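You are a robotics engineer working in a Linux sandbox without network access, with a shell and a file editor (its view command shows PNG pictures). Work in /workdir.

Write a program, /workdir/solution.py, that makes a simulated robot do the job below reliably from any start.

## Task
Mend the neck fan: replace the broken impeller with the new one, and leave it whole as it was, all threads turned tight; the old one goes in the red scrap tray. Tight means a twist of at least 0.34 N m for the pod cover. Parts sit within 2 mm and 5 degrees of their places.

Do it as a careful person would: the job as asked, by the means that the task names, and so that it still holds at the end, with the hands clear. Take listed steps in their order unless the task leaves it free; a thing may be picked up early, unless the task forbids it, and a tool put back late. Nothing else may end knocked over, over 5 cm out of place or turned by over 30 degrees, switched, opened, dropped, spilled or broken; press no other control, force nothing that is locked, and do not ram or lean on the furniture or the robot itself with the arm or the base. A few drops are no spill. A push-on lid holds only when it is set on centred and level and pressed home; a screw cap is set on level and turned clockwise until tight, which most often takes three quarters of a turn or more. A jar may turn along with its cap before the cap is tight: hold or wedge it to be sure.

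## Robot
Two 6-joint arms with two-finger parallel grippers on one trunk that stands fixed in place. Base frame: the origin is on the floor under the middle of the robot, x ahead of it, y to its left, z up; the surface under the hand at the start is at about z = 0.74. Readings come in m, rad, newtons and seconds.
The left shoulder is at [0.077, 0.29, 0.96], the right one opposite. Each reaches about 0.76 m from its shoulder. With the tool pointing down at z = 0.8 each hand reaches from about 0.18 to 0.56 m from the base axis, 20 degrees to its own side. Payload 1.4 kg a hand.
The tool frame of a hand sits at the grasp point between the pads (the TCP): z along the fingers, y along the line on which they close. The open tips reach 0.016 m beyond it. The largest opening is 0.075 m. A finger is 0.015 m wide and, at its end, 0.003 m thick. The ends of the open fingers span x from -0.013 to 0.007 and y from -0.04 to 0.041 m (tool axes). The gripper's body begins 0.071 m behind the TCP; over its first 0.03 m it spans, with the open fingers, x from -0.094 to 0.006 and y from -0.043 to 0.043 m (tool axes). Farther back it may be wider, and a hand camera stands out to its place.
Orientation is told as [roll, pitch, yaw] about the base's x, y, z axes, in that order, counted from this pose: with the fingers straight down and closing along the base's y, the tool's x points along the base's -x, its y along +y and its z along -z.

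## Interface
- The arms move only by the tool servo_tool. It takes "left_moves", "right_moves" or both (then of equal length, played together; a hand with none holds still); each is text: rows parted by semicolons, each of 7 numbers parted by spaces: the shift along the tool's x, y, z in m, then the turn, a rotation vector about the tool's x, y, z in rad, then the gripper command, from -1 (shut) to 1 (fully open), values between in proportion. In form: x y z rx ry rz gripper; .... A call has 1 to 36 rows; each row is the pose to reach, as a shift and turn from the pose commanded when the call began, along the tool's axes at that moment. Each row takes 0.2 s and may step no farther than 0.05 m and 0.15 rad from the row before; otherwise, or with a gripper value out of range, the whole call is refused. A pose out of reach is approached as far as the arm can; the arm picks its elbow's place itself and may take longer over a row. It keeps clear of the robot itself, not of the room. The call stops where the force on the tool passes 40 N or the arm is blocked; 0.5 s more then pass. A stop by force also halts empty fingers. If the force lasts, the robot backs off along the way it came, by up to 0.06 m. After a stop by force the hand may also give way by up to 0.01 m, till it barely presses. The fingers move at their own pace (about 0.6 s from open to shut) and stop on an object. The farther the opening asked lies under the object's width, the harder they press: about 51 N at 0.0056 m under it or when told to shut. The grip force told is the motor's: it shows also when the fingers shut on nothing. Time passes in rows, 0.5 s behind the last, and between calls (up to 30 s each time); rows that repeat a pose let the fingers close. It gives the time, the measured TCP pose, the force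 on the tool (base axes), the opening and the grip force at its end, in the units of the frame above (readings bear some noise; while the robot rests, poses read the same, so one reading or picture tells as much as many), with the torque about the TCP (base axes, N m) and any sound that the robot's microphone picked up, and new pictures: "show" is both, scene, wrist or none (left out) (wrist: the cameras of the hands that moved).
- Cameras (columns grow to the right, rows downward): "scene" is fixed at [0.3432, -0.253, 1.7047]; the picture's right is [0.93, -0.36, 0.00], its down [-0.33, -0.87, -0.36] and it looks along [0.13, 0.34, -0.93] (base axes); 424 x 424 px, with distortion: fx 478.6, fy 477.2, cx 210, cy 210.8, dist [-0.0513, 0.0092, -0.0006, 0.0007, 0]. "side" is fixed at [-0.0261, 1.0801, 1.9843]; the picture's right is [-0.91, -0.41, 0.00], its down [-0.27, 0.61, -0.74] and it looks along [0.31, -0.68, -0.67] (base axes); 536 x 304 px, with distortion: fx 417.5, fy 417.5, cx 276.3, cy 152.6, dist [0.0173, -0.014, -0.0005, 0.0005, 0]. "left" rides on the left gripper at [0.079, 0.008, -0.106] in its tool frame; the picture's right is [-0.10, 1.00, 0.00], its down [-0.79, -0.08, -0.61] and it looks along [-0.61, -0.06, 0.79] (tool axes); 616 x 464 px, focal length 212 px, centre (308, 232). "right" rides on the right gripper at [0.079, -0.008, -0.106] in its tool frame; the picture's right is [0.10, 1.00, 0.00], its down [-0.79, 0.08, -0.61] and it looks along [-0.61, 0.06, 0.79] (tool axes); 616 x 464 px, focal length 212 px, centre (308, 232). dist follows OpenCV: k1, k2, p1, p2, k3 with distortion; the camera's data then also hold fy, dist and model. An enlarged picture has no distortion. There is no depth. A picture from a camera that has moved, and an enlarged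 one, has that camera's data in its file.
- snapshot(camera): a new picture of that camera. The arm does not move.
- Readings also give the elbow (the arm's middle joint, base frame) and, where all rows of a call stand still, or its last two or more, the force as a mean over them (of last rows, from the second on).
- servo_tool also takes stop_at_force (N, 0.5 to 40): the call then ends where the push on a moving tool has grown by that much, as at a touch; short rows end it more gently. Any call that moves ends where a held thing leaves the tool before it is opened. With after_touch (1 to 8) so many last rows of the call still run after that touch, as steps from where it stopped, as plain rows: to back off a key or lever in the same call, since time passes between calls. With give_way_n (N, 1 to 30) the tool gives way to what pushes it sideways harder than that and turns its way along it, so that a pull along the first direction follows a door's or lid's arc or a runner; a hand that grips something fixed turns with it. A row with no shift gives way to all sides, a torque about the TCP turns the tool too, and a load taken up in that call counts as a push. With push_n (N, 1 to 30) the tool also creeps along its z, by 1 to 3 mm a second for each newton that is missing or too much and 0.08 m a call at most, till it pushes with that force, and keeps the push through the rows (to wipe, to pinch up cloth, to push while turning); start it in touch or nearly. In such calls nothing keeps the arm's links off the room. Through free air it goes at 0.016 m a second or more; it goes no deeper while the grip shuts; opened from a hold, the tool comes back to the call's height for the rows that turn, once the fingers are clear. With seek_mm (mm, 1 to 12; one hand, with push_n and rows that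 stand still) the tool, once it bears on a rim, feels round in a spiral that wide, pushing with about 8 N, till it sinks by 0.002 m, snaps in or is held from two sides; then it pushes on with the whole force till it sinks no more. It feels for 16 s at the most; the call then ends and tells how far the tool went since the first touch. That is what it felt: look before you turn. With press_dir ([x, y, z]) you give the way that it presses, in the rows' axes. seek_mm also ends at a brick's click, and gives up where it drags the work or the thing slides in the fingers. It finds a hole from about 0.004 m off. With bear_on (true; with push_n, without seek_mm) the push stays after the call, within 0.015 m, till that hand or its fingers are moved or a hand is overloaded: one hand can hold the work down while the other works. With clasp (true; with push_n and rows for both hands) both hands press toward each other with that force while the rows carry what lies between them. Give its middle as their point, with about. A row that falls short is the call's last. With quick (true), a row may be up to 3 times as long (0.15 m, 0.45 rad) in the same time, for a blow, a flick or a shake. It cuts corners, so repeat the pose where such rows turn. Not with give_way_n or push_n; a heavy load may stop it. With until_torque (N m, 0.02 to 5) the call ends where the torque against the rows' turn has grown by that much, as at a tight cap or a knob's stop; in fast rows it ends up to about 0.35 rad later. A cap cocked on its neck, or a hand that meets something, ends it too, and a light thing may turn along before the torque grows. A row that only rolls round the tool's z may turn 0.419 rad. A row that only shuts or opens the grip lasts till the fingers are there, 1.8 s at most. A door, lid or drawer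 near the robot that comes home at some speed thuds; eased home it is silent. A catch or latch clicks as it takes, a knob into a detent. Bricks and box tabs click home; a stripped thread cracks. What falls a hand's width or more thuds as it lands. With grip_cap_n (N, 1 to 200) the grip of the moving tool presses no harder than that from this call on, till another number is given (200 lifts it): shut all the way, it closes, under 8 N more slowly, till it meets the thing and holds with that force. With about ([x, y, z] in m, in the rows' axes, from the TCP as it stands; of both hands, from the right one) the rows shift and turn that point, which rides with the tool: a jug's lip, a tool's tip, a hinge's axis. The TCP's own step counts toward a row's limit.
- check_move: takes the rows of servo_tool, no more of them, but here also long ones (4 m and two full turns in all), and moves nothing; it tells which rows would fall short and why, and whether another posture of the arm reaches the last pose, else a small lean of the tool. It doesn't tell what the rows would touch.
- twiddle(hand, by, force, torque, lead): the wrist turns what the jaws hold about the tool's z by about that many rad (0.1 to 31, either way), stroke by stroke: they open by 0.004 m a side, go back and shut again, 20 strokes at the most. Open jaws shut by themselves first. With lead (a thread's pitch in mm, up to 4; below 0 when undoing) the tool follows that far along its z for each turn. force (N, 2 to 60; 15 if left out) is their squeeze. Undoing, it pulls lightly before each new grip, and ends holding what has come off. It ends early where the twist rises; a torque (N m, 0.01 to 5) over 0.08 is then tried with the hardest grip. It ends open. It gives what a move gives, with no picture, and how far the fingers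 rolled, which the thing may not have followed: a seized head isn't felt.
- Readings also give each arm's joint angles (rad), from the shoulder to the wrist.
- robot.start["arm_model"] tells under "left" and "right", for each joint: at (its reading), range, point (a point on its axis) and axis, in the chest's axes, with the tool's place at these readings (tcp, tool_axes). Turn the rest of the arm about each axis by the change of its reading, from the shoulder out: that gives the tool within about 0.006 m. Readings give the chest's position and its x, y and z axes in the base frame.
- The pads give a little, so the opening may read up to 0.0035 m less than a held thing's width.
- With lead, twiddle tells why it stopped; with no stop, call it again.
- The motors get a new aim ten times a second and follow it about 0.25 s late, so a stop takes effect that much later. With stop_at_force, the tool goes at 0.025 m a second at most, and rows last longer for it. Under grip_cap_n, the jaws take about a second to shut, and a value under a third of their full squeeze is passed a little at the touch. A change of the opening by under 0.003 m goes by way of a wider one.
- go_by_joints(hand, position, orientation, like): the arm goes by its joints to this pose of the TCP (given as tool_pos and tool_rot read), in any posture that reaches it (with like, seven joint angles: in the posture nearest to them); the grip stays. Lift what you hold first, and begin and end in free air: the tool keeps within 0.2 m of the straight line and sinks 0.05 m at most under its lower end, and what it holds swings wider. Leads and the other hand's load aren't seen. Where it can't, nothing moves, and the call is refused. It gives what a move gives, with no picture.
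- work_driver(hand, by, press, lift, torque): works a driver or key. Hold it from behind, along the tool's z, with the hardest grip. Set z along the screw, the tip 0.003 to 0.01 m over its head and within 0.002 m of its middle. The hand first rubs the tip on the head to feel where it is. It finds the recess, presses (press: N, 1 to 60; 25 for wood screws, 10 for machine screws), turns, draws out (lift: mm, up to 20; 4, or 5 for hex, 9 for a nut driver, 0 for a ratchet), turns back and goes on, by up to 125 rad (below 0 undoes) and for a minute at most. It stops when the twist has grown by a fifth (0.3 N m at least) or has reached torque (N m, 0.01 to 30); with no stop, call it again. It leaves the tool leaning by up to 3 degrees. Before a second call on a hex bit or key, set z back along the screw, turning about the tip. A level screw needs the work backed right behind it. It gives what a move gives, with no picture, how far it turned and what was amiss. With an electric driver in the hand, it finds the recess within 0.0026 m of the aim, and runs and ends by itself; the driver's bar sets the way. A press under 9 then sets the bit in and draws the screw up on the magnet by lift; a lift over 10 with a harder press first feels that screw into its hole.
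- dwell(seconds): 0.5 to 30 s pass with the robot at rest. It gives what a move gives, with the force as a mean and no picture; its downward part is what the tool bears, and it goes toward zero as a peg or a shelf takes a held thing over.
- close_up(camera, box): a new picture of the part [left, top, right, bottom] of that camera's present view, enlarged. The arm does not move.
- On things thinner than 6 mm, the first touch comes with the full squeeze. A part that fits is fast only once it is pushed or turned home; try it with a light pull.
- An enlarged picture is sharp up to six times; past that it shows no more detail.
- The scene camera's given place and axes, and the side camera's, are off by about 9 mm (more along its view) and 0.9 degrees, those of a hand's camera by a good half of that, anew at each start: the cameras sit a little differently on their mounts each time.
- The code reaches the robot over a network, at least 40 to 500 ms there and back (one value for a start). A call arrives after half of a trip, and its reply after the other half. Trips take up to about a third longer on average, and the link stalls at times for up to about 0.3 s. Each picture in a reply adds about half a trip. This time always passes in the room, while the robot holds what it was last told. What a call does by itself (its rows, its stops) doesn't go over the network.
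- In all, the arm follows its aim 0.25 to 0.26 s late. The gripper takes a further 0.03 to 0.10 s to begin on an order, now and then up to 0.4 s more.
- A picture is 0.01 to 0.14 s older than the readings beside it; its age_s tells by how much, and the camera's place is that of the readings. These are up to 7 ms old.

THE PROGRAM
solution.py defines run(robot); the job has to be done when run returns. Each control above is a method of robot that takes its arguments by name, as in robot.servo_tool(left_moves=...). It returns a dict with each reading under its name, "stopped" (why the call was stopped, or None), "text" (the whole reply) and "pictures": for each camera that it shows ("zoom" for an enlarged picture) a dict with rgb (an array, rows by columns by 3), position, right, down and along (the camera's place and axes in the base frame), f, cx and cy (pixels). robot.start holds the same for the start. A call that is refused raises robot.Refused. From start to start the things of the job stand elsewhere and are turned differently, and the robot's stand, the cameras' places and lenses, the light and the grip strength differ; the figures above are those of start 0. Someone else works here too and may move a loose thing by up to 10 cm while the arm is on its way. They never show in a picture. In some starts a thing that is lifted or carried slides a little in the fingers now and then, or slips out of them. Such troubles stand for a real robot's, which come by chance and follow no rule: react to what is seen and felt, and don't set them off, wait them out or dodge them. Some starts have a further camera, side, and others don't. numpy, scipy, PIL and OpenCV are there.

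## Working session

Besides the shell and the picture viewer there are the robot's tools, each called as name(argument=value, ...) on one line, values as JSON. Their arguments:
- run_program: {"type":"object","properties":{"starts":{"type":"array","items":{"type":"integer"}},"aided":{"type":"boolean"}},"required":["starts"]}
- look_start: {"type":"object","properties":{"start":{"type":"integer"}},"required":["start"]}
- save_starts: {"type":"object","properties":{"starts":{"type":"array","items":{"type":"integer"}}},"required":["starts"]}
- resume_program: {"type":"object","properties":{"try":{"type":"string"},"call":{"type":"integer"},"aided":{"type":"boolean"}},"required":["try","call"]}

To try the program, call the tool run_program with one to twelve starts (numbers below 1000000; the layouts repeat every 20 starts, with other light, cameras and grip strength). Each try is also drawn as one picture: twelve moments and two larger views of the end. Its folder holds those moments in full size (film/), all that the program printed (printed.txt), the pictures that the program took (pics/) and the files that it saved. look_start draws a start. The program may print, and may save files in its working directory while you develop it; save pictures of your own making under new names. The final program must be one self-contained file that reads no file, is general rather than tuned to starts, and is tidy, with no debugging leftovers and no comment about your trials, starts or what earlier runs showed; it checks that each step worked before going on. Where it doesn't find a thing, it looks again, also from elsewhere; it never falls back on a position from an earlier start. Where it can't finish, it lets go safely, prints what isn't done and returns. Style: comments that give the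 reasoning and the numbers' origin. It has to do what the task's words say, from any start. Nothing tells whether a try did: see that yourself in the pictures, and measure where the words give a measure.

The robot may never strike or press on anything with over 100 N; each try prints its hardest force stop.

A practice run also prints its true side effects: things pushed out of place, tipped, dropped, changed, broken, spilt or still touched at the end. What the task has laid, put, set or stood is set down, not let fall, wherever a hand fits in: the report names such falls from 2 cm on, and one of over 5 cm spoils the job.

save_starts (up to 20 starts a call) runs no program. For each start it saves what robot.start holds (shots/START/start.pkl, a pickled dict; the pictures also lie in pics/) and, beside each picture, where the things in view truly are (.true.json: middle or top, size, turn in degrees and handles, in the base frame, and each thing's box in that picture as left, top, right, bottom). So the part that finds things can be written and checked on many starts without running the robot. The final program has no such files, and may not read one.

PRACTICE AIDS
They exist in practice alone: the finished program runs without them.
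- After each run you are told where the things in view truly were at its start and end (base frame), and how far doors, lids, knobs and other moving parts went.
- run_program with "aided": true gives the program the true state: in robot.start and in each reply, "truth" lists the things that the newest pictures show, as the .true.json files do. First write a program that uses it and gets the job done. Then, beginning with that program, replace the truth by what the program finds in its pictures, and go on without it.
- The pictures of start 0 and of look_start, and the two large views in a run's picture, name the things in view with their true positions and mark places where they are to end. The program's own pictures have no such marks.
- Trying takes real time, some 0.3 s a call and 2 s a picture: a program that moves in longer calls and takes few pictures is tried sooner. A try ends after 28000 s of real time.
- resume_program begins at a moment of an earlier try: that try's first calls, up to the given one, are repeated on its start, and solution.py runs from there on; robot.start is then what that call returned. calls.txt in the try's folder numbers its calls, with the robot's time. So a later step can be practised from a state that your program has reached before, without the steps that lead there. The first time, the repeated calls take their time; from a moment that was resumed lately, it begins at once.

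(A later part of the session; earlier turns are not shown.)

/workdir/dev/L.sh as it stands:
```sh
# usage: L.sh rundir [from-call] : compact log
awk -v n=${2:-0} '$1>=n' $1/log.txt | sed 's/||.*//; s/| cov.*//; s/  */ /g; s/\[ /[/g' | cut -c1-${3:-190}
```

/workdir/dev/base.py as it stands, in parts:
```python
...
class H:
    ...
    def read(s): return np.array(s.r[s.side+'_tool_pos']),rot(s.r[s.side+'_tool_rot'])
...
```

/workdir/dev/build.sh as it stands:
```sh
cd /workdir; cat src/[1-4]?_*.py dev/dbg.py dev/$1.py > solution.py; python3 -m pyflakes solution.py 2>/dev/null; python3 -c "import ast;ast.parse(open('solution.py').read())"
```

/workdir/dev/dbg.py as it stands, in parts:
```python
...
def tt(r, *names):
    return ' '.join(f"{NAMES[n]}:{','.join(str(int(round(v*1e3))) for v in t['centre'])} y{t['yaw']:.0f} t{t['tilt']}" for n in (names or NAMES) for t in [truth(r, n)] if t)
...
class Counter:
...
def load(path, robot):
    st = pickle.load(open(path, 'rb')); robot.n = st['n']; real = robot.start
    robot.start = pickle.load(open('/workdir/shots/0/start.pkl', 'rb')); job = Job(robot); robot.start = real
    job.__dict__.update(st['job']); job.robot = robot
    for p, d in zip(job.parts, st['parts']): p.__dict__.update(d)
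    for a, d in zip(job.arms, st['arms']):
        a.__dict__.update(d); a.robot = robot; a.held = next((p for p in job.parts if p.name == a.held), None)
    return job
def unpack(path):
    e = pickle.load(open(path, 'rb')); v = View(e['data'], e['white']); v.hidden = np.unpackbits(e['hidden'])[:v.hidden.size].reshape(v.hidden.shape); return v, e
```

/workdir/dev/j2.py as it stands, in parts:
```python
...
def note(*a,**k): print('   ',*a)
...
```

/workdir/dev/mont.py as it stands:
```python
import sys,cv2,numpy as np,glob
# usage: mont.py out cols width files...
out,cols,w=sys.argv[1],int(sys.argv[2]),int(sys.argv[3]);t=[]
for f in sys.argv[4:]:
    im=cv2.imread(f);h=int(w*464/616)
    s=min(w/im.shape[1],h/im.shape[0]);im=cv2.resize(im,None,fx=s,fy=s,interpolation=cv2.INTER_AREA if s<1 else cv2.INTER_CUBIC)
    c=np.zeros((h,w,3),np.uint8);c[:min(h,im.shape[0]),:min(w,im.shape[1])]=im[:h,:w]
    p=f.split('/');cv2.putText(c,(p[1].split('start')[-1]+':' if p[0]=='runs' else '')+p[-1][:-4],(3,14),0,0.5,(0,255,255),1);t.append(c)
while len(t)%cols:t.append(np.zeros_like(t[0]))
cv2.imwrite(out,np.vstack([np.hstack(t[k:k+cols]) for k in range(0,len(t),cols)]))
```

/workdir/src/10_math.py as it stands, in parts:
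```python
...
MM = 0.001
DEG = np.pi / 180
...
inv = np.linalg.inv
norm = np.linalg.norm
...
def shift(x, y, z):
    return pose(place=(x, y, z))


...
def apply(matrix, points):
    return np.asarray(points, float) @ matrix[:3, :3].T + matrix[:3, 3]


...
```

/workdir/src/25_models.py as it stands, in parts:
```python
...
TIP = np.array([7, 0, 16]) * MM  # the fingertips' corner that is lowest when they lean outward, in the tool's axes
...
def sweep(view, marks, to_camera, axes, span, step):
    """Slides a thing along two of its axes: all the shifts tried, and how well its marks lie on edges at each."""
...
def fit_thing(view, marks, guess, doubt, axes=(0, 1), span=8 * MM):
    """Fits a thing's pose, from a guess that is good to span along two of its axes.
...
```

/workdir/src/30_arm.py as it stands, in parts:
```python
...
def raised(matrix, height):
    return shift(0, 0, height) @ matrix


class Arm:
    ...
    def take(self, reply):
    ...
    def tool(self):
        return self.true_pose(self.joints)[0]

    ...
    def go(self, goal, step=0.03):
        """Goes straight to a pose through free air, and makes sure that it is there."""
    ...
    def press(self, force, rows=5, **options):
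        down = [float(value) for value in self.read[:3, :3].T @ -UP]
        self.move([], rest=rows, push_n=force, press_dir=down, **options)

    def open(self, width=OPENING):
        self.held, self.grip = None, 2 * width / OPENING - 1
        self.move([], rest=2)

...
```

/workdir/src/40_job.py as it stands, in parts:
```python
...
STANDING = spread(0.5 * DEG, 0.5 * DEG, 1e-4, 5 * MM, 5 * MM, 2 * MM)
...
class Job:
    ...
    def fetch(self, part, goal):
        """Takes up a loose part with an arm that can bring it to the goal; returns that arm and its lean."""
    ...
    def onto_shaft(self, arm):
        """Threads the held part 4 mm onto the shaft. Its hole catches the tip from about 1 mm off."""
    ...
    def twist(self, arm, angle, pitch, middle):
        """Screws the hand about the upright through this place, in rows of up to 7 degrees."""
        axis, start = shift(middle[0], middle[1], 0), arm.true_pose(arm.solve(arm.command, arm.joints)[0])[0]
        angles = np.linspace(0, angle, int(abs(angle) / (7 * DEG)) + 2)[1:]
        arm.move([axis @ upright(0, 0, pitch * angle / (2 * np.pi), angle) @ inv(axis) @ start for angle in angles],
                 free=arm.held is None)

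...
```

resume_program(try="runs/029_start127", call=53, aided=true)

```text
start 127: the program ran to its end; ended at 98 s after 8 calls; force stops 0; side effects: none; picture: runs/030_start127/film.png
truly, at the start (base frame, m): new impeller middle [0.428, 0.1, 0.752], turned -150.0 degrees; pod cover middle [0.505, 0.023, 0.78], turned -90.0 degrees; broken impeller middle [0.505, 0.023, 0.768], turned -90.0 degrees; red scrap tray top [0.539, -0.163, 0.744], turned -120.0 degrees; pink fan box middle [0.435, -0.326, 0.778], turned -91.0 degrees; red scrap tray middle [0.539, -0.163, 0.755], turned -120.0 degrees; neck fan body middle [0.572, 0.085, 0.769], turned -90.0 degrees; purple fan box middle [0.435, -0.412, 0.778], turned -90.0 degrees; yellow key middle [0.413, 0.475, 0.745], turned -90.0 degrees; scent pad middle [0.553, 0.405, 0.745], turned -90.0 degrees; blue cell middle [0.503, 0.473, 0.754], turned -90.0 degrees; white lead box middle [0.448, -0.491, 0.76], turned -89.0 degrees
truly, at the end (base frame, m): new impeller middle [0.428, 0.1, 0.752], turned -150.0 degrees; retaining knob middle [0.507, 0.023, 0.778], turned -89.0 degrees; pod cover middle [0.508, 0.025, 0.782], turned 70.0 degrees; broken impeller middle [0.506, 0.023, 0.768], turned -89.0 degrees; red scrap tray top [0.539, -0.163, 0.744], turned -120.0 degrees; neck fan body middle [0.572, 0.086, 0.769], turned -89.0 degrees; red scrap tray middle [0.539, -0.163, 0.755], turned -120.0 degrees; pink fan box middle [0.435, -0.326, 0.778], turned -91.0 degrees; purple fan box middle [0.435, -0.412, 0.778], turned -90.0 degrees; leaflet middle [0.826, 0.037, 0.873], turned -96.0 degrees; white lead box middle [0.448, -0.491, 0.76], turned -89.0 degrees; scent pad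 middle [0.553, 0.405, 0.745], turned -90.0 degrees; scent cap middle [0.618, 0.405, 0.745], turned -90.0 degrees; shipping label middle [0.618, -0.44, 0.815], turned -90.0 degrees; fan carton left bottom flap middle [0.4, -0.65, 0.749], turned to 0.0 degrees (shut 90.0, open 0.0); fan carton front bottom flap middle [0.397, -0.67, 0.742], turned to 0.0 degrees (shut 90.0, open 0.0)
truly, parts that move: fan carton left bottom flap turns from 90 (shut) to 0 (open) degrees: 0 at the start, 0 to 0 on the way, 0 at the end; fan carton front bottom flap turns from 90 (shut) to 0 (open) degrees: 0 at the start, 0 to 0 on the way, 0 at the end; fan carton left wall turns from 90 (shut) to 0 (open) degrees: 2 at the start, 2 to 2 on the way, 2 at the end
{'left_tool_pos': [0.5038, 0.0242, 0.7951], 'left_tool_rot': [0.025, -0.327, 0.084], 'left_contact_force': [-8.9, 7.7, 0.2], 'left_moment': [-0.07, -0.03, -0.04], 'left_grip_width': 0.0585, 'left_grasp_force': 36.8, 'left_joint angles': [0.576, 1.061, 0.0, 0.951, 0.883, 1.789, 0.635], 'left_elbow': [0.2729, 0.1653, 1.0882], "left joints allow a turn about the tool's z of": [2.793, -1.396]}
53 cov:508,25,785 y68 t0 body:572,86,769 y-89 t0 old:506,23,768 y-89 t0
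{'left_tool_pos': [0.5041, 0.0243, 0.7957], 'left_tool_rot': [0.023, -0.327, 0.084], 'left_contact_force': [0.5, 0.7, -0.1], 'left_mean force': [0.82, -0.39, -0.2], 'left_moment': [0.0, 0.01, 0.03], 'left_grip_width': 0.075, 'left_grasp_force': 0.1, 'left_joint angles': [0.576, 1.059, 0.0, 0.951, 0.883, 1.787, 0.635], 'left_elbow': [0.2729, 0.1653, 1.0882], "left joints allow a turn about the tool's z of": [2.793, -1.396]}
open cov:508,25,782 y70 t3 body:572,86,769 y-89 t0 old:506,23,768 y-89 t0
later cov:508,25,782 y70 t3 body:572,86,769 y-89 t0 old:506,23,768 y-89 t0
```

```bash
cd /workdir; cat > dev/r3.py <<'E'
def run(robot):
    job = load('/workdir/runs/029_start127/c0.pkl', Counter(robot))
    arm = job.arms[1]; arm.take(robot.start); arm.command = arm.read; arm.grip = 1
    def st(tag):
        r = robot.snapshot(camera='left'); print(tag, tt(r, 'pod cover', 'neck fan body'), arm.force, arm.tool[:3, 3] / MM)
    st('open')
    for k in range(5):
        job.twist(arm, -15 * DEG, 0, np.array([.5163, -.0009, .77])); st(k)
E
sh dev/build.sh r3
```

```text
(no output)
```

resume_program(try="runs/029_start127", call=54, aided=true)

```text
start 127: the program ran to its end; ended at 102 s after 11 calls; force stops 0; side effects: none; picture: runs/031_start127/film.png
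truly, at the start (base frame, m): new impeller middle [0.428, 0.1, 0.752], turned -150.0 degrees; pod cover middle [0.505, 0.023, 0.78], turned -90.0 degrees; broken impeller middle [0.505, 0.023, 0.768], turned -90.0 degrees; red scrap tray top [0.539, -0.163, 0.744], turned -120.0 degrees; pink fan box middle [0.435, -0.326, 0.778], turned -91.0 degrees; red scrap tray middle [0.539, -0.163, 0.755], turned -120.0 degrees; neck fan body middle [0.572, 0.085, 0.769], turned -90.0 degrees; purple fan box middle [0.435, -0.412, 0.778], turned -90.0 degrees; yellow key middle [0.413, 0.475, 0.745], turned -90.0 degrees; scent pad middle [0.553, 0.405, 0.745], turned -90.0 degrees; blue cell middle [0.503, 0.473, 0.754], turned -90.0 degrees; white lead box middle [0.448, -0.491, 0.76], turned -89.0 degrees
truly, at the end (base frame, m): new impeller middle [0.428, 0.1, 0.752], turned -150.0 degrees; retaining knob middle [0.507, 0.023, 0.778], turned -89.0 degrees; pod cover middle [0.508, 0.025, 0.782], turned 68.0 degrees; broken impeller middle [0.506, 0.023, 0.768], turned -89.0 degrees; red scrap tray top [0.539, -0.163, 0.744], turned -120.0 degrees; neck fan body middle [0.572, 0.086, 0.769], turned -89.0 degrees; red scrap tray middle [0.539, -0.163, 0.755], turned -120.0 degrees; pink fan box middle [0.435, -0.326, 0.778], turned -91.0 degrees; purple fan box middle [0.435, -0.412, 0.778], turned -90.0 degrees; leaflet middle [0.826, 0.037, 0.873], turned -96.0 degrees; white lead box middle [0.448, -0.491, 0.76], turned -89.0 degrees; scent pad middle [0.553, 0.405, 0.745], turned -90.0 degrees; scent cap middle [0.618, 0.405, 0.745], turned -90.0 degrees; shipping label middle [0.618, -0.44, 0.815], turned -90.0 degrees; fan carton left bottom flap middle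 [0.4, -0.65, 0.749], turned to 0.0 degrees (shut 90.0, open 0.0); fan carton front bottom flap middle [0.397, -0.67, 0.742], turned to 0.0 degrees (shut 90.0, open 0.0)
truly, parts that move: fan carton left bottom flap turns from 90 (shut) to 0 (open) degrees: 0 at the start, 0 to 0 on the way, 0 at the end; fan carton front bottom flap turns from 90 (shut) to 0 (open) degrees: 0 at the start, 0 to 0 on the way, 0 at the end
open cov:508,25,782 y68 t2 body:572,86,769 y-89 t0 [ 1.1  0.4 -0.4] [512.36  -1.48 797.61]
0 cov:508,25,782 y68 t2 body:572,86,769 y-89 t0 [ 7.9 -5.3 -0.8] [511.36   0.63 793.98]
1 cov:508,25,782 y68 t2 body:572,86,769 y-89 t0 [ 6.3 -4.9 -1.1] [510.96   2.61 793.87]
2 cov:508,25,782 y68 t2 body:572,86,769 y-89 t0 [ 4.8 -4.3 -0.9] [512.28   2.54 794.21]
3 cov:508,25,782 y68 t2 body:572,86,769 y-89 t0 [ 2.  -1.1  1.1] [515.33   2.02 797.02]
4 cov:508,25,782 y68 t2 body:572,86,769 y-89 t0 [ 2.2 -2.2  1.1] [517.15   2.61 797.69]
```

```bash
cd /workdir; sh dev/L.sh runs/029_start124 112 150 | head -24; echo; sh dev/L.sh runs/029_start139 172 200 | grep -v ' pod ' | head -50; grep -c undo runs/02[789]*/log.txt | cut -d: -f2 | tr '\n' ' '
```

```text
115 t237 tray 0.9237 [0.5 -0.11] 110.0 
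115 t237 tan 1684.0109
115 t237 CHECKPOINT c3
115 t237 choice new impeller left 0.0 20.0 2.3893
118 t248 locate new impeller [323.85 -107.28 740.62] [30, 28, 16, 8] 0.42 0.0354 
124 t262 likely new impeller [(0.55, array([0.32, -0.1 ])), (0.48, array([0.5 , -0.11])), (0.38, array([0.44, 0.01])), (0.31, array([0.4 , -0.36]))] 
125 t262 locate new impeller [319.66 -101.45 736.99] [50, 53, 14, 25] 0.73 0.0166 
125 t262 choice new impeller left 0.0 20.0 2.3903
131 t279 locate new impeller [325.74 -107.28 740.65] [42, 24, 9, 7] 0.42 0.0399 
134 t289 likely new impeller [(0.59, array([0.32, -0.1 ])), (0.46, array([0.5 , -0.11])), (0.38, array([0.44, 0.01])), (0.31, array([0.44, 0.03]))] 
135 t289 locate new impeller [319.94 -101.17 737.11] [57, 53, 15, 22] 0.76 0.0225 
135 t289 choice new impeller left 0.0 20.0 2.3899
138 t302 locate new impeller [324.34 -105.78 741.63] [36, 22, 19, 12] 0.46 0.0394 
141 t312 likely new impeller [(0.58, array([0.32, -0.1 ])), (0.49, array([0.5 , -0.11])), (0.36, array([0.44, 0.01])), (0.31, array([0.4 , -0.36]))] 
142 t312 locate new impeller [320.16 -101.59 736.98] [51, 49, 16, 18] 0.69 0.0216 
142 t312 choice new impeller left 0.0 20.0 2.3923
145 t325 locate new impeller [325.69 -106.84 740.8 ] [51, 26, 7, 7] 0.47 0.0384 
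148 t335 likely new impeller [(0.56, array([0.32, -0.1 ])), (0.47, array([0.5 , -0.11])), (0.38, array([0.44, 0.01])), (0.31, array([0.4 , -0.36]))] 
149 t335 locate new impeller [320.13 -101.27 736.96] [56, 55, 14, 24] 0.77 0.0189 
149 t335 choice new impeller left 0.0 20.0 2.3908
152 t348 locate new impeller [325.39 -106.56 740.96] [40, 23, 7, 11] 0.41 0.0402 
155 t358 likely new impeller [(0.58, array([0.32, -0.1 ])), (0.47, array([0.5 , -0.11])), (0.37, array([0.44, 0.01])), (0.29, array([0.4 , -0.37]))] 
156 t358 locate new impeller [319.92 -101.36 737.17] [59, 55, 13, 19] 0.75 0.0176 
156 t358 choice new impeller left 0.0 20.0 2.3906

173 t329 grasp new impeller 0.249 [-0.57 0.06 0.34] 113 120 0.74
173 t329 in -9.7986 | F [-3.9 2.4 0.6] Mz 0.08 w 0.0389 tcp [459.48 126.36 792.03] cmd-read [0.23 -0.51 0.51]
176 t333 seat new impeller [-0.69 0.09 0.44] 0.5156 0.8704 
176 t333 CHECKPOINT c4
176 t333 choice knob left 0.0 20.0 2.189
178 t338 locate knob [385.63 72.67 740.2 ] [0, 4] 0.04 -0.0141 
180 t342 likely knob [(0.65, array([0.44, 0.05])), (0.37, array([0.32, -0.25])), (0.35, array([0.24, 0.01])), (0.34, array([0.37, -0.25]))] 
181 t342 locate knob [444.66 52.59 738.29] [79, 11] 0.84 -0.0105 
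181 t342 choice knob left 0.0 20.0 2.2857
183 t348 locate knob [444.94 53.73 740.77] [68, 12] 0.75 -0.0083 
185 t350 locate knob [446.21 53.72 740.83] [62, 14] 0.72 -0.0073 
185 t350 hover [1.04 -0.04 -1.3 ]
187 t352 locate knob [445.91 53.74 741.48] [61, 13] 0.7 -0.0059 
187 t352 hover [-0.65 0.16 0.86]
189 t355 locate knob [444.79 53.02 741.62] [62, 14] 0.72 -0.0066 
189 t355 round [1.25 -0.9 -0.63]
190 t357 shut 0.0116 | F [0.5 -1.3 1.4] Mz -0.07 w 0.0116 tcp [444.05 52.94 772.02] cmd-read [0.04 1.25 0.57]
191 t359 carry [777. 781. 787.83 787.83 787.83 787.83 787.83 787.83]
193 t363 grasp knob 0.0194 [-0.12 -0.11 0.26] 78 78 1.0
193 t363 depth 8.2971
194 t363 grasp knob 0.2455 [0.31 -0.02 -0.29] 73 73 0.97
196 t366 grasp knob 0.0722 [0.29 -0.09 -0.23] 53 57 0.77
196 t366 hover [1.07 0.08 -3.91]
198 t369 grasp knob 0.0343 [0.44 0.11 -0.32] 55 56 0.76
198 t369 hover [-0.54 0.04 0.53]
200 t372 grasp knob -0.5368 [2.08 -0.05 -1.27] 43 47 0.63
200 t372 onto [0.05 0.33 -5.13] | F [-1.8 0.8 1.6] Mz 0.03 w 0.0115 tcp [460.81 125.31 799.56] cmd-read [0.04 -0.1 1.32]
201 t375 ! heard: snap
201 t375 press 5 -1.2118 | F [0.9 0.2 8.9] Mz 0.06 w 0.0115 tcp [460.7 125.71 797.48] cmd-read [0. 0. 0.]
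202 t376 ! stopped in row 2 (left hand): the force on the tool passed its limit at 40 N (the readings are from after the stop); the commanded pose is n
204 t378 seat knob [-0.55 -0.17 0.36] 0.7445 0.6721 
204 t378 CHECKPOINT c5
204 t378 choice cover left 0.0 20.0 -3.3975
206 t383 locate cover [359.78 138.49 740.42] [36, 79] 0.82 -0.0259 
208 t385 locate cover [359.3 138.52 740.51] [37, 77] 0.81 -0.025 
208 t385 hover [-0.42 0.55 0.82]
210 t387 locate cover [359.26 138.04 740.66] [37, 77] 0.81 -0.0254 
210 t387 hover [-0.16 0.25 -0.55]
212 t390 locate cover [358.85 137.72 740.75] [40, 74] 0.81 -0.0249 
212 t390 round [0.32 -0.2 -0.52]
213 t393 shut 0.0583 | F [0.3 -1.1 0.6] Mz 0.03 w 0.0583 tcp [356.84 140.18 765.93] cmd-read [-1.32 -0.64 1.03]
214 t394 carry [777. 781. 787.83 795.56 795.56 795.56 795.56 795.56 795.56]
216 t398 grasp cover -0.3358 [0.48 -0.1 -0.04] 112 117 0.84
216 t398 depth 16.1853
217 t398 grasp cover 0.0084 [0.02 0.02 -0.03] 70 70 0.81
219 t402 grasp cover 0.0484 [-0.06 0.02 0.02] 120 119 0.85
219 t402 hover [0.15 -0.04 -3.81]
221 t405 grasp cover 0.0537 [-0.04 0. 0.01] 116 115 0.82
221 t405 hover [-0.43 -0.57 0.78]
223 t409 on neck [-1.02 -1.13 0.66] 0.2205 | F [-2.1 1.6 4.6] Mz -0.02 w 0.0583 tcp [456.92 123.46 794.83] cmd-read [0. 0. 0.]
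3 3 3 3 3 3 3 3 3 3 0 3 3 3 3 3 3 3 3 3 3 3 3 3 2 3 3 3 
```

```bash
cd /workdir; python3 dev/mont.py v/a.png 3 480 runs/029_start124/d/{118,125,131}_locate.jpg runs/029_start139/d/{198_pod,200_pod,204_seat}.jpg; grep -h '^20[24] ' runs/029_start139/log.txt | cut -c1-600;  sh dev/L.sh runs/029_start126 226 200 | grep -v ' pod ' | tail -42 | cut -c1-150 | tr '\n' ';'
```

```text
202 t376 ! stopped in row 2 (left hand): the force on the tool passed its limit at 40 N (the readings are from after the stop); the commanded pose is n
204 t378 pod [461.71 125.17 769.52] [-0.13 -0.59] [42, 30, 25, 47, 24, 16] 0.93 || cov:357,137,752 y104 t0 knob:458,123,778 y-52 t0 old:485,-9,756 y-101 t0 new:458,123,768 y-132 t0 body:523,187,769 y-89 t0 tray:488,-11,755 y-155 t0
204 t378 seat knob [-0.55 -0.17  0.36] 0.7445 0.6721 || cov:357,137,752 y104 t0 knob:458,123,778 y-52 t0 old:485,-9,756 y-101 t0 new:458,123,768 y-132 t0 body:523,187,769 y-89 t0 tray:488,-11,755 y-155 t0
204 t378 CHECKPOINT c5
204 t378 choice cover left 0.0 20.0 -3.3975
229 t387 shut 0.0584 | F [2.9 -2. 0.9] Mz 0.0 w 0.0584 tcp [346.02 75.1 766.2 ] cmd-read [-0.92 1.25 0.24];230 t388 carry [777. 781. 781. 787.87 795.33 795.33 795.33 795.33 795.33 795.33];232 t393 grasp cover -0.3581 [-0.32 -0.02 0.15] 113 114 0.81;232 t393 depth 15.2623;233 t393 grasp cover -0.0044 [0.01 0.01 -0.02] 79 80 0.82;235 t396 grasp cover 0.0423 [-0.03 0.02 -0.01] 114 114 0.81;235 t396 hover [1.57 1.72 -2.56];237 t399 grasp cover -0.0055 [0.04 -0.02 -0.04] 116 116 0.83;237 t399 hover [-0.34 0.18 0.13];239 t403 on neck [-1.34 0.96 1.63] 0.4179 | F [-3.4 0.9 5.9] Mz 0.05 w 0.0584 tcp [449.35 53.91 796.45] cmd-read [0. 0. 0.];240 t404 tw 10 0.07;241 t405 tw 20 0.09;242 t407 tw 30 0.07;243 t408 tw 40 0.05;244 t409 tw 50 0.08;245 t411 tw 60 0.06;246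 t412 tw 70 -0.03;249 t417 locate cover [451.59 52.1 770.07] [40, 75] 0.82 -0.0196 ;251 t420 shut 0.0588 | F [0. 0.6 -0.9] Mz -0.06 w 0.0588 tcp [445.46 50.84 793.97] cmd-read [1.94 0.45 1.45];252 t422 tw 80 0.07;253 t423 tw 90 0.1;254 t424 tw 100 0.11;255 t426 tw 110 0.09;256 t427 tw 120 0.1;257 t428 tw 130 0.05;258 t430 tw 140 0.16;261 t434 locate cover [447.28 51.47 769.07] [40, 77] 0.84 -0.0202 ;263 t438 shut 0.0588 | F [1.9 -0.4 -0.3] Mz 0.02 w 0.0588 tcp [441.43 50.62 794.48] cmd-read [1.29 0.67 0.57];264 t440 tw 150 0.22;265 t441 tw 153 0.26;266 t442 tw 156 0.38;267 t443 tw 159 0.33;268 t444 tw 162 0.41;269 t445 tw 165 0.41;270 t446 tw 168 0.62;271 t447 tw 171 0.79;274 t450 locate cover [448.3 52.82 769.7 ] [32, 77] 0.78 -0.016 ;274 t450 cover seat [-4.11 -0.3 1.05];274 t450 CHECKPOINT c6;276 t454 tray 0.9666 [0.59 -0.1 ] 110.0 ;276 t454 tan 1744.9454;276 t454 CHECKPOINT c7;
```

View /workdir/v/a.png

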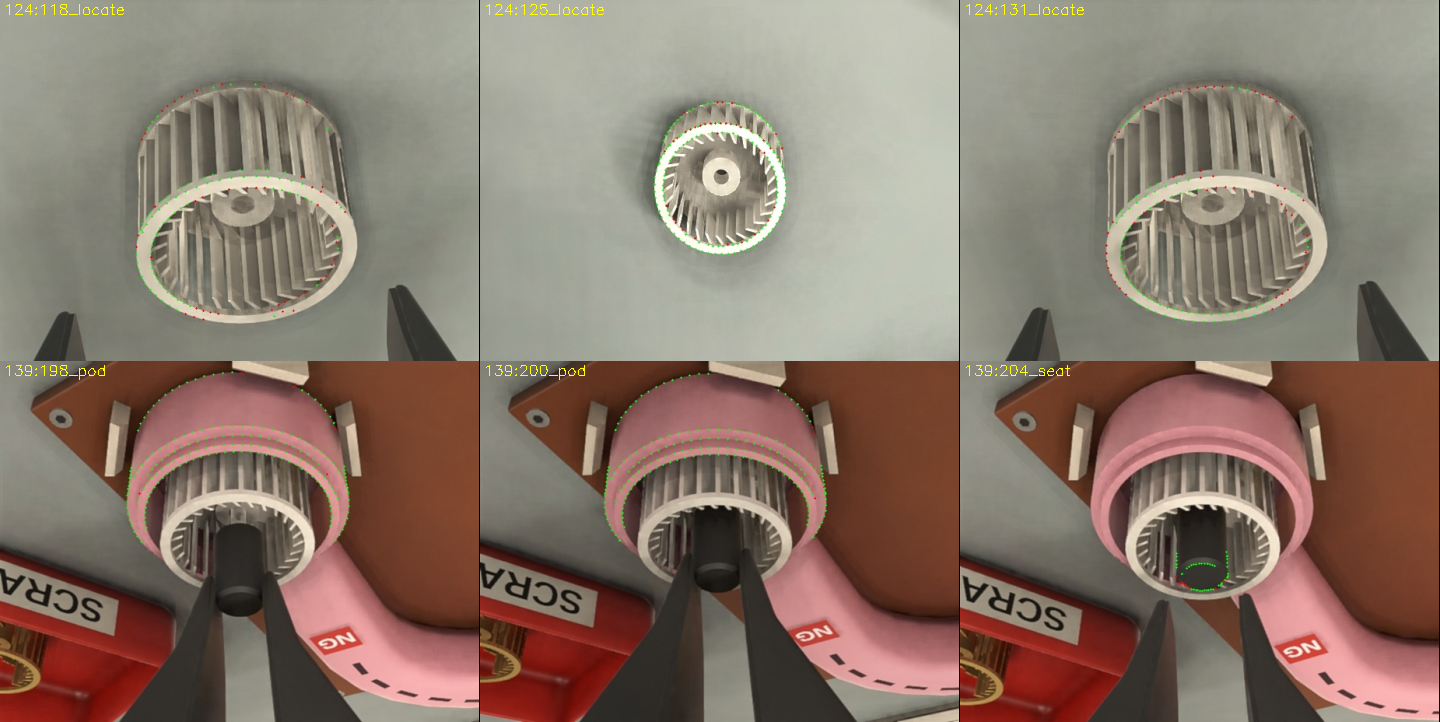

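```bash
cd /workdir; cat > dev/j3.py <<'E'
exec(open('/workdir/dev/lib.py').read())
for n in (118,131,138,145):
    v,e=unpack('runs/029_start124/d/%d_locate.pkl'%n)
    guess=shift(.3197,-.1014,.74)
    sh,sc=sweep(v,impeller_marks,inv(v.camera)@guess,(0,1),12*MM,.6*MM)
    out=[]
    for k in range(10):
        b=sc.argmax(); f=fit_thing(v,impeller_marks,guess@shift(*sh[b]),STANDING,span=0); out.append((sh[b][:2]/MM,round(float(sc[b]),2),round(f.share,2),f.x[3:]/MM)); sc[norm(sh-sh[b],axis=1)<1.3*MM]=-1
    print(n); [print('  ',*o) for o in out]
    for dz in (-4,-2,2,4):
        f=fit_thing(v,impeller_marks,guess@shift(0,0,dz*MM),STANDING,span=12*MM); print(dz,f.share,f.place[:3,3]/MM,f.x[:2]/DEG)
E
python3 dev/j3.py | head -32
cat > dev/r3.py <<'E'
def run(robot):
    print({k: v for k, v in robot.start.items() if k.startswith('left')}, robot.start['text'][:300])
    robot.close_up(camera='left', box=[248, 170, 368, 260])
E
sh dev/build.sh r3
```

```text
118
   [ 4.8 -4.8] 0.37 0.4 [-0.23  0.14 -0.03]
   [ 6.6 -6. ] 0.36 0.38 [-1.81  0.87  1.49]
   [ 5.4 -6.6] 0.35 0.47 [-0.7   1.92  1.82]
   [ 4.2 -6. ] 0.33 0.35 [ 0.31 -1.71 -1.35]
   [ 7.2 -4.8] 0.24 0.18 [ 1.12 -2.3  -2.24]
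   [ 6.  -4.2] 0.23 0.35 [ 1.34 -1.36 -1.22]
   [ 3.6 -7.2] 0.23 0.14 [ 1.24 -0.94 -1.24]
   [ 4.8 -7.8] 0.22 0.27 [0.58 1.74 0.63]
   [ 4.2 -9. ] 0.2 0.2 [ 0.41 -0.86 -0.61]
   [ 8.4 -5.4] 0.18 0.21 [-0.01  0.48  0.77]
-4 0.3247422680412371 [ 328.21 -110.4   735.73] [-0.84 -0.06]
-2 0.3711340206185567 [ 324.38 -106.44  739.64] [0.41 0.73]
2 0.845360824742268 [ 322.97 -103.84  743.72] [-0.64 -0.32]
4 0.845360824742268 [ 322.97 -103.84  743.73] [-0.64 -0.32]
131
   [ 6.  -4.8] 0.39 0.42 [-0.8   2.25  2.02]
   [ 7.2 -6. ] 0.36 0.48 [-1.89  1.43  1.73]
   [ 5.4 -6. ] 0.35 0.41 [0.64 0.1  0.65]
   [ 6.  -7.2] 0.31 0.41 [-0.63  3.27  2.04]
   [ 4.2 -6.6] 0.26 0.17 [ 1.   -0.89 -0.88]
   [ 7.8 -4.8] 0.24 0.2 [ 1.65 -3.34 -2.86]
   [ 4.2 -8.4] 0.2 0.2 [-0.13 -0.01  0.06]
   [ 4.8 -4.2] 0.2 0.17 [ 0.9  -1.43 -0.99]
   [ 9. -6.] 0.19 0.18 [-0.07  0.73  0.78]
   [ 5.4 -9.6] 0.19 0.19 [ 0.24  0.08 -0.31]
-4 0.3247422680412371 [ 327.2  -110.63  736.15] [-1.   -0.29]
-2 0.37628865979381443 [ 324.91 -105.56  740.1 ] [0.77 0.47]
2 0.8092783505154639 [ 323.56 -103.57  743.71] [-0.64 -0.33]
4 0.8092783505154639 [ 323.56 -103.57  743.71] [-0.64 -0.33]
138
   [ 4.2 -5.4] 0.38 0.34 [ 0.05 -1.05 -0.44]
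```

resume_program(try="runs/029_start139", call=202, aided=true)

```text
start 139: the program ran to its end; ended at 371 s after 1 calls; force stops 0; side effects: nf new is still touched; picture: runs/032_start139/film.png
truly, at the start (base frame, m): new impeller middle [0.355, 0.002, 0.752], turned -156.0 degrees; pod cover middle [0.455, 0.123, 0.78], turned -90.0 degrees; broken impeller middle [0.455, 0.123, 0.768], turned -90.0 degrees; red scrap tray top [0.488, -0.011, 0.744], turned -155.0 degrees; pink fan box middle [0.385, -0.226, 0.778], turned -91.0 degrees; neck fan body middle [0.522, 0.185, 0.769], turned -90.0 degrees; red scrap tray middle [0.488, -0.011, 0.755], turned -155.0 degrees; purple fan box middle [0.385, -0.312, 0.778], turned -90.0 degrees; scent pad middle [0.503, 0.505, 0.745], turned -90.0 degrees; yellow key middle [0.363, 0.575, 0.745], turned -90.0 degrees; blue cell middle [0.453, 0.573, 0.754], turned -90.0 degrees; white lead box middle [0.398, -0.391, 0.76], turned -89.0 degrees; scent cap middle [0.568, 0.505, 0.745], turned -90.0 degrees
truly, at the end (base frame, m): new impeller middle [0.458, 0.123, 0.769], turned -127.0 degrees; retaining knob middle [0.45, 0.051, 0.747], turned -113.0 degrees; pod cover middle [0.357, 0.137, 0.752], turned 104.0 degrees; broken impeller middle [0.486, -0.009, 0.756], turned -101.0 degrees; red scrap tray top [0.488, -0.011, 0.744], turned -155.0 degrees; neck fan body middle [0.523, 0.186, 0.769], turned -89.0 degrees; red scrap tray middle [0.488, -0.011, 0.755], turned -155.0 degrees; purple fan box middle [0.385, -0.312, 0.778], turned -90.0 degrees; white lead box middle [0.398, -0.391, 0.76], turned -89.0 degrees; pink fan box middle [0.385, -0.226, 0.778], turned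 -91.0 degrees; fan carton left bottom flap middle [0.35, -0.55, 0.749], turned to 0.0 degrees (shut 90.0, open 0.0); fan carton front bottom flap middle [0.347, -0.57, 0.742], turned to 0.0 degrees (shut 90.0, open 0.0); fan carton left wall middle [0.448, -0.55, 0.749], turned to 2.0 degrees (shut 90.0, open 0.0); shipping label middle [0.568, -0.34, 0.815], turned -90.0 degrees; fan carton middle [0.448, -0.57, 0.742], turned -90.0 degrees; leaflet middle [0.818, 0.049, 0.873], turned -85.0 degrees
truly, parts that move: fan carton left bottom flap turns from 90 (shut) to 0 (open) degrees: 0 at the start, 0 to 0 on the way, 0 at the end; fan carton front bottom flap turns from 90 (shut) to 0 (open) degrees: 0 at the start, 0 to 0 on the way, 0 at the end; fan carton left wall turns from 90 (shut) to 0 (open) degrees: 2 at the start, 2 to 2 on the way, 2 at the end; fan carton left top flap turns from 90 (shut) to 0 (open) degrees: 0 at the start, 0 to 0 on the way, 0 at the end
{'left_tool_pos': [0.4591, 0.1196, 0.7915], 'left_tool_rot': [0.061, -0.361, -0.489], 'left_contact_force': [-1.5, -0.1, 6.4], 'left_mean force': [-0.9, 0.08, 6.36], 'left_moment': [0.05, 0.04, 0.02], 'left_grip_width': 0.017, 'left_grasp_force': 0.0, 'left_joint angles': [0.447, 0.661, 0.0, 1.724, 0.393, 1.618, -0.038], 'left_elbow': [0.2224, 0.2206, 1.1699], "left joints allow a turn about the tool's z of": [2.094, -2.094]} t: 370.2
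left_tool_pos: [0.4591, 0.1196, 0.7915]
left_tool_rot: [0.061, -0.361, -0.489]
left_contact_force: [-1.5, -0.1, 6.4]
left_mean force: [-0.9, 0.08, 6.36]
left_moment: [0.05, 0.04, 0.02]
left_grip_width: 0.017
left_grasp_force: 0.0
left_joint angles: [0.447, 0.661, 0.0, 1.724, 0.393, 1.618, -
```

```bash
cd /workdir; grep CHECK runs/029_start129/log.txt | tr '\n' ';'; cat > dev/r3.py <<'E'
def run(robot):
    job = load('/workdir/runs/029_start129/c4.pkl', Counter(robot))
    knob = job.knob; knob.depth = 10 * MM
    arm, _ = job.fetch(knob, job.pod)
    job.onto_shaft(arm)
    arm.press(5, rows=6)
    def st(tag):
        r = job.robot.snapshot(camera='left'); note(tag, 'tip over ring', round((apply(arm.tool, TIP)[2] - job.pod[2]) / MM - 12, 1), tt(r, 'retaining knob', 'neck fan body'), arm=arm)
    st('pressed')
    for w in (15, 18.2, 21.4, 24.6, 28):
        arm.open(w * MM); st(w)
        if arm.stopped: break
    arm.go(raised(arm.tool, .02), 5 * MM); st('up')
E
sh dev/build.sh r3
```

```text
36 t59 CHECKPOINT c0;68 t118 CHECKPOINT c1;94 t166 CHECKPOINT c2;116 t200 CHECKPOINT c3;149 t248 CHECKPOINT c4;177 t286 CHECKPOINT c5;220 t347 CHECKPOINT c6;222 t350 CHECKPOINT c7;
```

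resume_program(try="runs/029_start129", call=149, aided=true)

```text
start 129: the program ran to its end; ended at 292 s after 38 calls; force stops 0; side effects: nf new is still touched; picture: runs/033_start129/film.png
truly, at the start (base frame, m): new impeller middle [0.331, 0.001, 0.752], turned 114.0 degrees; pod cover middle [0.455, 0.023, 0.78], turned -90.0 degrees; broken impeller middle [0.455, 0.023, 0.768], turned -90.0 degrees; red scrap tray top [0.477, -0.114, 0.744], turned 90.0 degrees; pink fan box middle [0.385, -0.326, 0.778], turned -91.0 degrees; red scrap tray middle [0.477, -0.114, 0.755], turned 90.0 degrees; neck fan body middle [0.522, 0.085, 0.769], turned -90.0 degrees; purple fan box middle [0.385, -0.412, 0.778], turned -90.0 degrees; scent pad middle [0.503, 0.405, 0.745], turned -90.0 degrees; yellow key middle [0.363, 0.475, 0.745], turned -90.0 degrees; blue cell middle [0.453, 0.473, 0.754], turned -90.0 degrees; white lead box middle [0.398, -0.491, 0.76], turned -89.0 degrees; scent cap middle [0.568, 0.405, 0.745], turned -90.0 degrees; shipping label middle [0.568, -0.44, 0.815], turned -90.0 degrees; white key middle [0.363, 0.53, 0.745], turned -90.0 degrees
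truly, at the end (base frame, m): new impeller middle [0.457, 0.023, 0.786], turned 131.0 degrees; retaining knob middle [0.457, 0.023, 0.795], turned -73.0 degrees; pod cover middle [0.355, 0.078, 0.752], turned 107.0 degrees; broken impeller middle [0.476, -0.119, 0.756], turned -105.0 degrees; red scrap tray top [0.477, -0.114, 0.744], turned 90.0 degrees; neck fan body middle [0.522, 0.087, 0.769], turned -88.0 degrees; red scrap tray middle [0.477, -0.114, 0.755], turned 90.0 degrees; pink fan box middle [0.385, -0.326, 0.778], turned -91.0 degrees; purple fan box middle [0.385, -0.412, 0.778], turned -90.0 degrees; white lead box middle [0.398, -0.491, 0.76], turned -89.0 degrees; leaflet middle [0.752, -0.035, 0.873], turned -85.0 degrees; shipping label middle [0.568, -0.44, 0.815], turned -90.0 degrees; fan carton left bottom flap middle [0.35, -0.65, 0.749], turned to 0.0 degrees (shut 90.0, open 0.0); scent pad middle [0.503, 0.405, 0.745], turned -90.0 degrees; label feeder middle [0.594, -0.44, 0.777], turned -90.0 degrees; fan carton front bottom flap middle [0.347, -0.67, 0.742], turned to 0.0 degrees (shut 90.0, open 0.0)
truly, parts that move: fan carton left bottom flap turns from 90 (shut) to 0 (open) degrees: 0 at the start, 0 to 0 on the way, 0 at the end; fan carton front bottom flap turns from 90 (shut) to 0 (open) degrees: 0 at the start, 0 to 0 on the way, 0 at the end; fan carton left wall turns from 90 (shut) to 0 (open) degrees: 2 at the start, 2 to 2 on the way, 2 at the end
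```

```bash
cd /workdir; grep -e 'tip over' -e '!' -e depth runs/033*/log.txt | cut -c1-260
```

```text
161 t264 depth 10.5785
173 t278 ! heard: snap
174 t278 pressed tip over ring -2.7 knob:457,23,778 y-77 t0 body:522,87,769 y-88 t0 | F [ 1.3 -1.4  9. ] Mz 0.02 w 0.0112 tcp [465.68  15.72 794.76] cmd-read [0. 0. 0.]
175 t280 ! heard: pop
176 t280 15 tip over ring -3.0 knob:458,23,779 y-76 t0 body:522,87,769 y-88 t0 | F [-1.   1.4  7.1] Mz 0.06 w 0.0174 tcp [468.    14.83 794.52] cmd-read [-2.3  0.9  0.1]
178 t280 18.2 tip over ring -3.3 knob:458,23,779 y-72 t0 body:522,87,769 y-88 t0 | F [-2.3  1.1  6.3] Mz 0.0 w 0.0172 tcp [467.71  14.32 794.21] cmd-read [-2.   1.4  0.4]
180 t282 21.4 tip over ring -2.5 knob:458,23,779 y-72 t0 body:522,87,769 y-88 t0 | F [-1.5  0.6  5.7] Mz 0.01 w 0.0197 tcp [467.6   14.72 795.03] cmd-read [-1.9  1.  -0.4]
182 t283 24.6 tip over ring -1.7 knob:458,23,779 y-72 t1 body:522,87,769 y-88 t0 | F [-4.3  3.8  8.1] Mz 0.03 w 0.0224 tcp [467.    15.11 795.84] cmd-read [-1.3  0.6 -1.2]
184 t289 28 tip over ring -1.6 knob:458,23,779 y-73 t0 body:522,87,769 y-88 t0 | F [-5.6  2.8  8. ] Mz 0.04 w 0.0227 tcp [466.89  15.11 795.87] cmd-read [-1.2  0.6 -1.2]
187 t292 up tip over ring 17.7 knob:457,23,795 y-73 t6 body:522,87,769 y-88 t0 | F [ 1.2 -0.1 -2.2] Mz -0.02 w 0.0227 tcp [466.83  15.48 815.23] cmd-read [ 0.03 -0.18  0.32]
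```

```bash
cd /workdir; cat > dev/j4.py <<'E'
import glob,re,numpy as np,sys
np.set_printoptions(precision=1,suppress=True,linewidth=220)
R=[];tw=[]
for d in sorted(sum((glob.glob('runs/%s*'%p) for p in sys.argv[1:]),[])):
    L=open(d+'/log.txt').read().splitlines(); part=None; r=None
    for l in L:
        w=l.split()
        if w[2]=='choice': part=w[3]
        if w[2]=='round' and '[' in l: r=np.array(re.findall(r'\[([^\]]*)\]',l)[0].split(),float)
        if w[2]=='depth' and part=='knob': R.append((r[2],float(w[3])))
    t=[float(l.split()[4]) for l in L if l.split()[2]=='tw']
    if t: tw.append(t[-6:]+[max(t[:6]),min(t[:6])])
R=np.array(R); print(R.T); print(R.mean(0),R.std(0),(R[:,0]+R[:,1]).mean(),(R[:,0]+R[:,1]).std())
np.set_printoptions(precision=2); print(np.array(tw).T)
E
python3 dev/j4.py 027 028 029
```

```text
[[-0.5 -0.3  0.5  1.3 -1.1  1.4  0.2 -0.6  0.5  0.9  0.1 -0.1  0.5 -0.6 -0.3 -0.3  0.3  0.9  0.3  0.3 -0.  -0.5 -0.3  0.  -0.3 -0.6]
 [ 7.8  8.5  7.   5.9  9.   6.8  7.   8.   6.5  6.9  6.9  7.8  7.   8.2  8.9  8.7  7.   6.9  7.1  7.   9.   7.9  7.5  7.4  7.8  8.3]]
[0.1 7.6] [0.6 0.8] 7.637134615384616 0.488545107705843
[[0.26 0.33 0.33 0.36 0.35 0.35 0.34 0.32 0.38 0.34 0.3  0.35 0.3  0.39 0.31 0.33 0.32 0.35 0.37 0.31 0.35 0.3  0.38 0.33 0.4  0.32]
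 [0.3  0.4  0.4  0.36 0.33 0.36 0.4  0.4  0.41 0.44 0.38 0.37 0.41 0.41 0.4  0.41 0.37 0.35 0.44 0.34 0.33 0.35 0.33 0.36 0.4  0.38]
 [0.38 0.43 0.37 0.44 0.5  0.42 0.4  0.4  0.41 0.42 0.39 0.4  0.46 0.42 0.39 0.41 0.4  0.42 0.45 0.39 0.37 0.41 0.41 0.41 0.42 0.39]
 [0.39 0.41 0.38 0.43 0.38 0.38 0.43 0.43 0.42 0.4  0.39 0.4  0.41 0.46 0.42 0.42 0.42 0.43 0.37 0.43 0.41 0.41 0.41 0.44 0.48 0.4 ]
 [0.45 0.55 0.55 0.63 0.43 0.54 0.57 0.39 0.53 0.6  0.38 0.59 0.65 0.64 0.5  0.44 0.41 0.62 0.6  0.63 0.38 0.42 0.62 0.64 0.59 0.49]
 [0.68 1.13 1.07 0.9  0.75 0.85 0.8  0.81 0.95 1.   0.73 0.94 0.97 1.11 1.07 0.73 0.92 0.72 0.81 0.91 0.93 0.74 0.79 1.18 0.78 0.72]
 [0.11 0.11 0.12 0.14 0.13 0.11 0.13 0.11 0.14 0.13 0.12 0.14 0.09 0.1  0.11 0.11 0.12 0.12 0.13 0.11 0.14 0.13 0.09 0.1  0.12 0.13]
 [0.02 0.04 0.05 0.03 0.07 0.04 0.04 0.05 0.07 0.07 0.08 0.11 0.05 0.07 0.06 0.01 0.08 0.08 0.04 0.06 0.08 0.04 0.05 0.06 0.04 0.07]]
```

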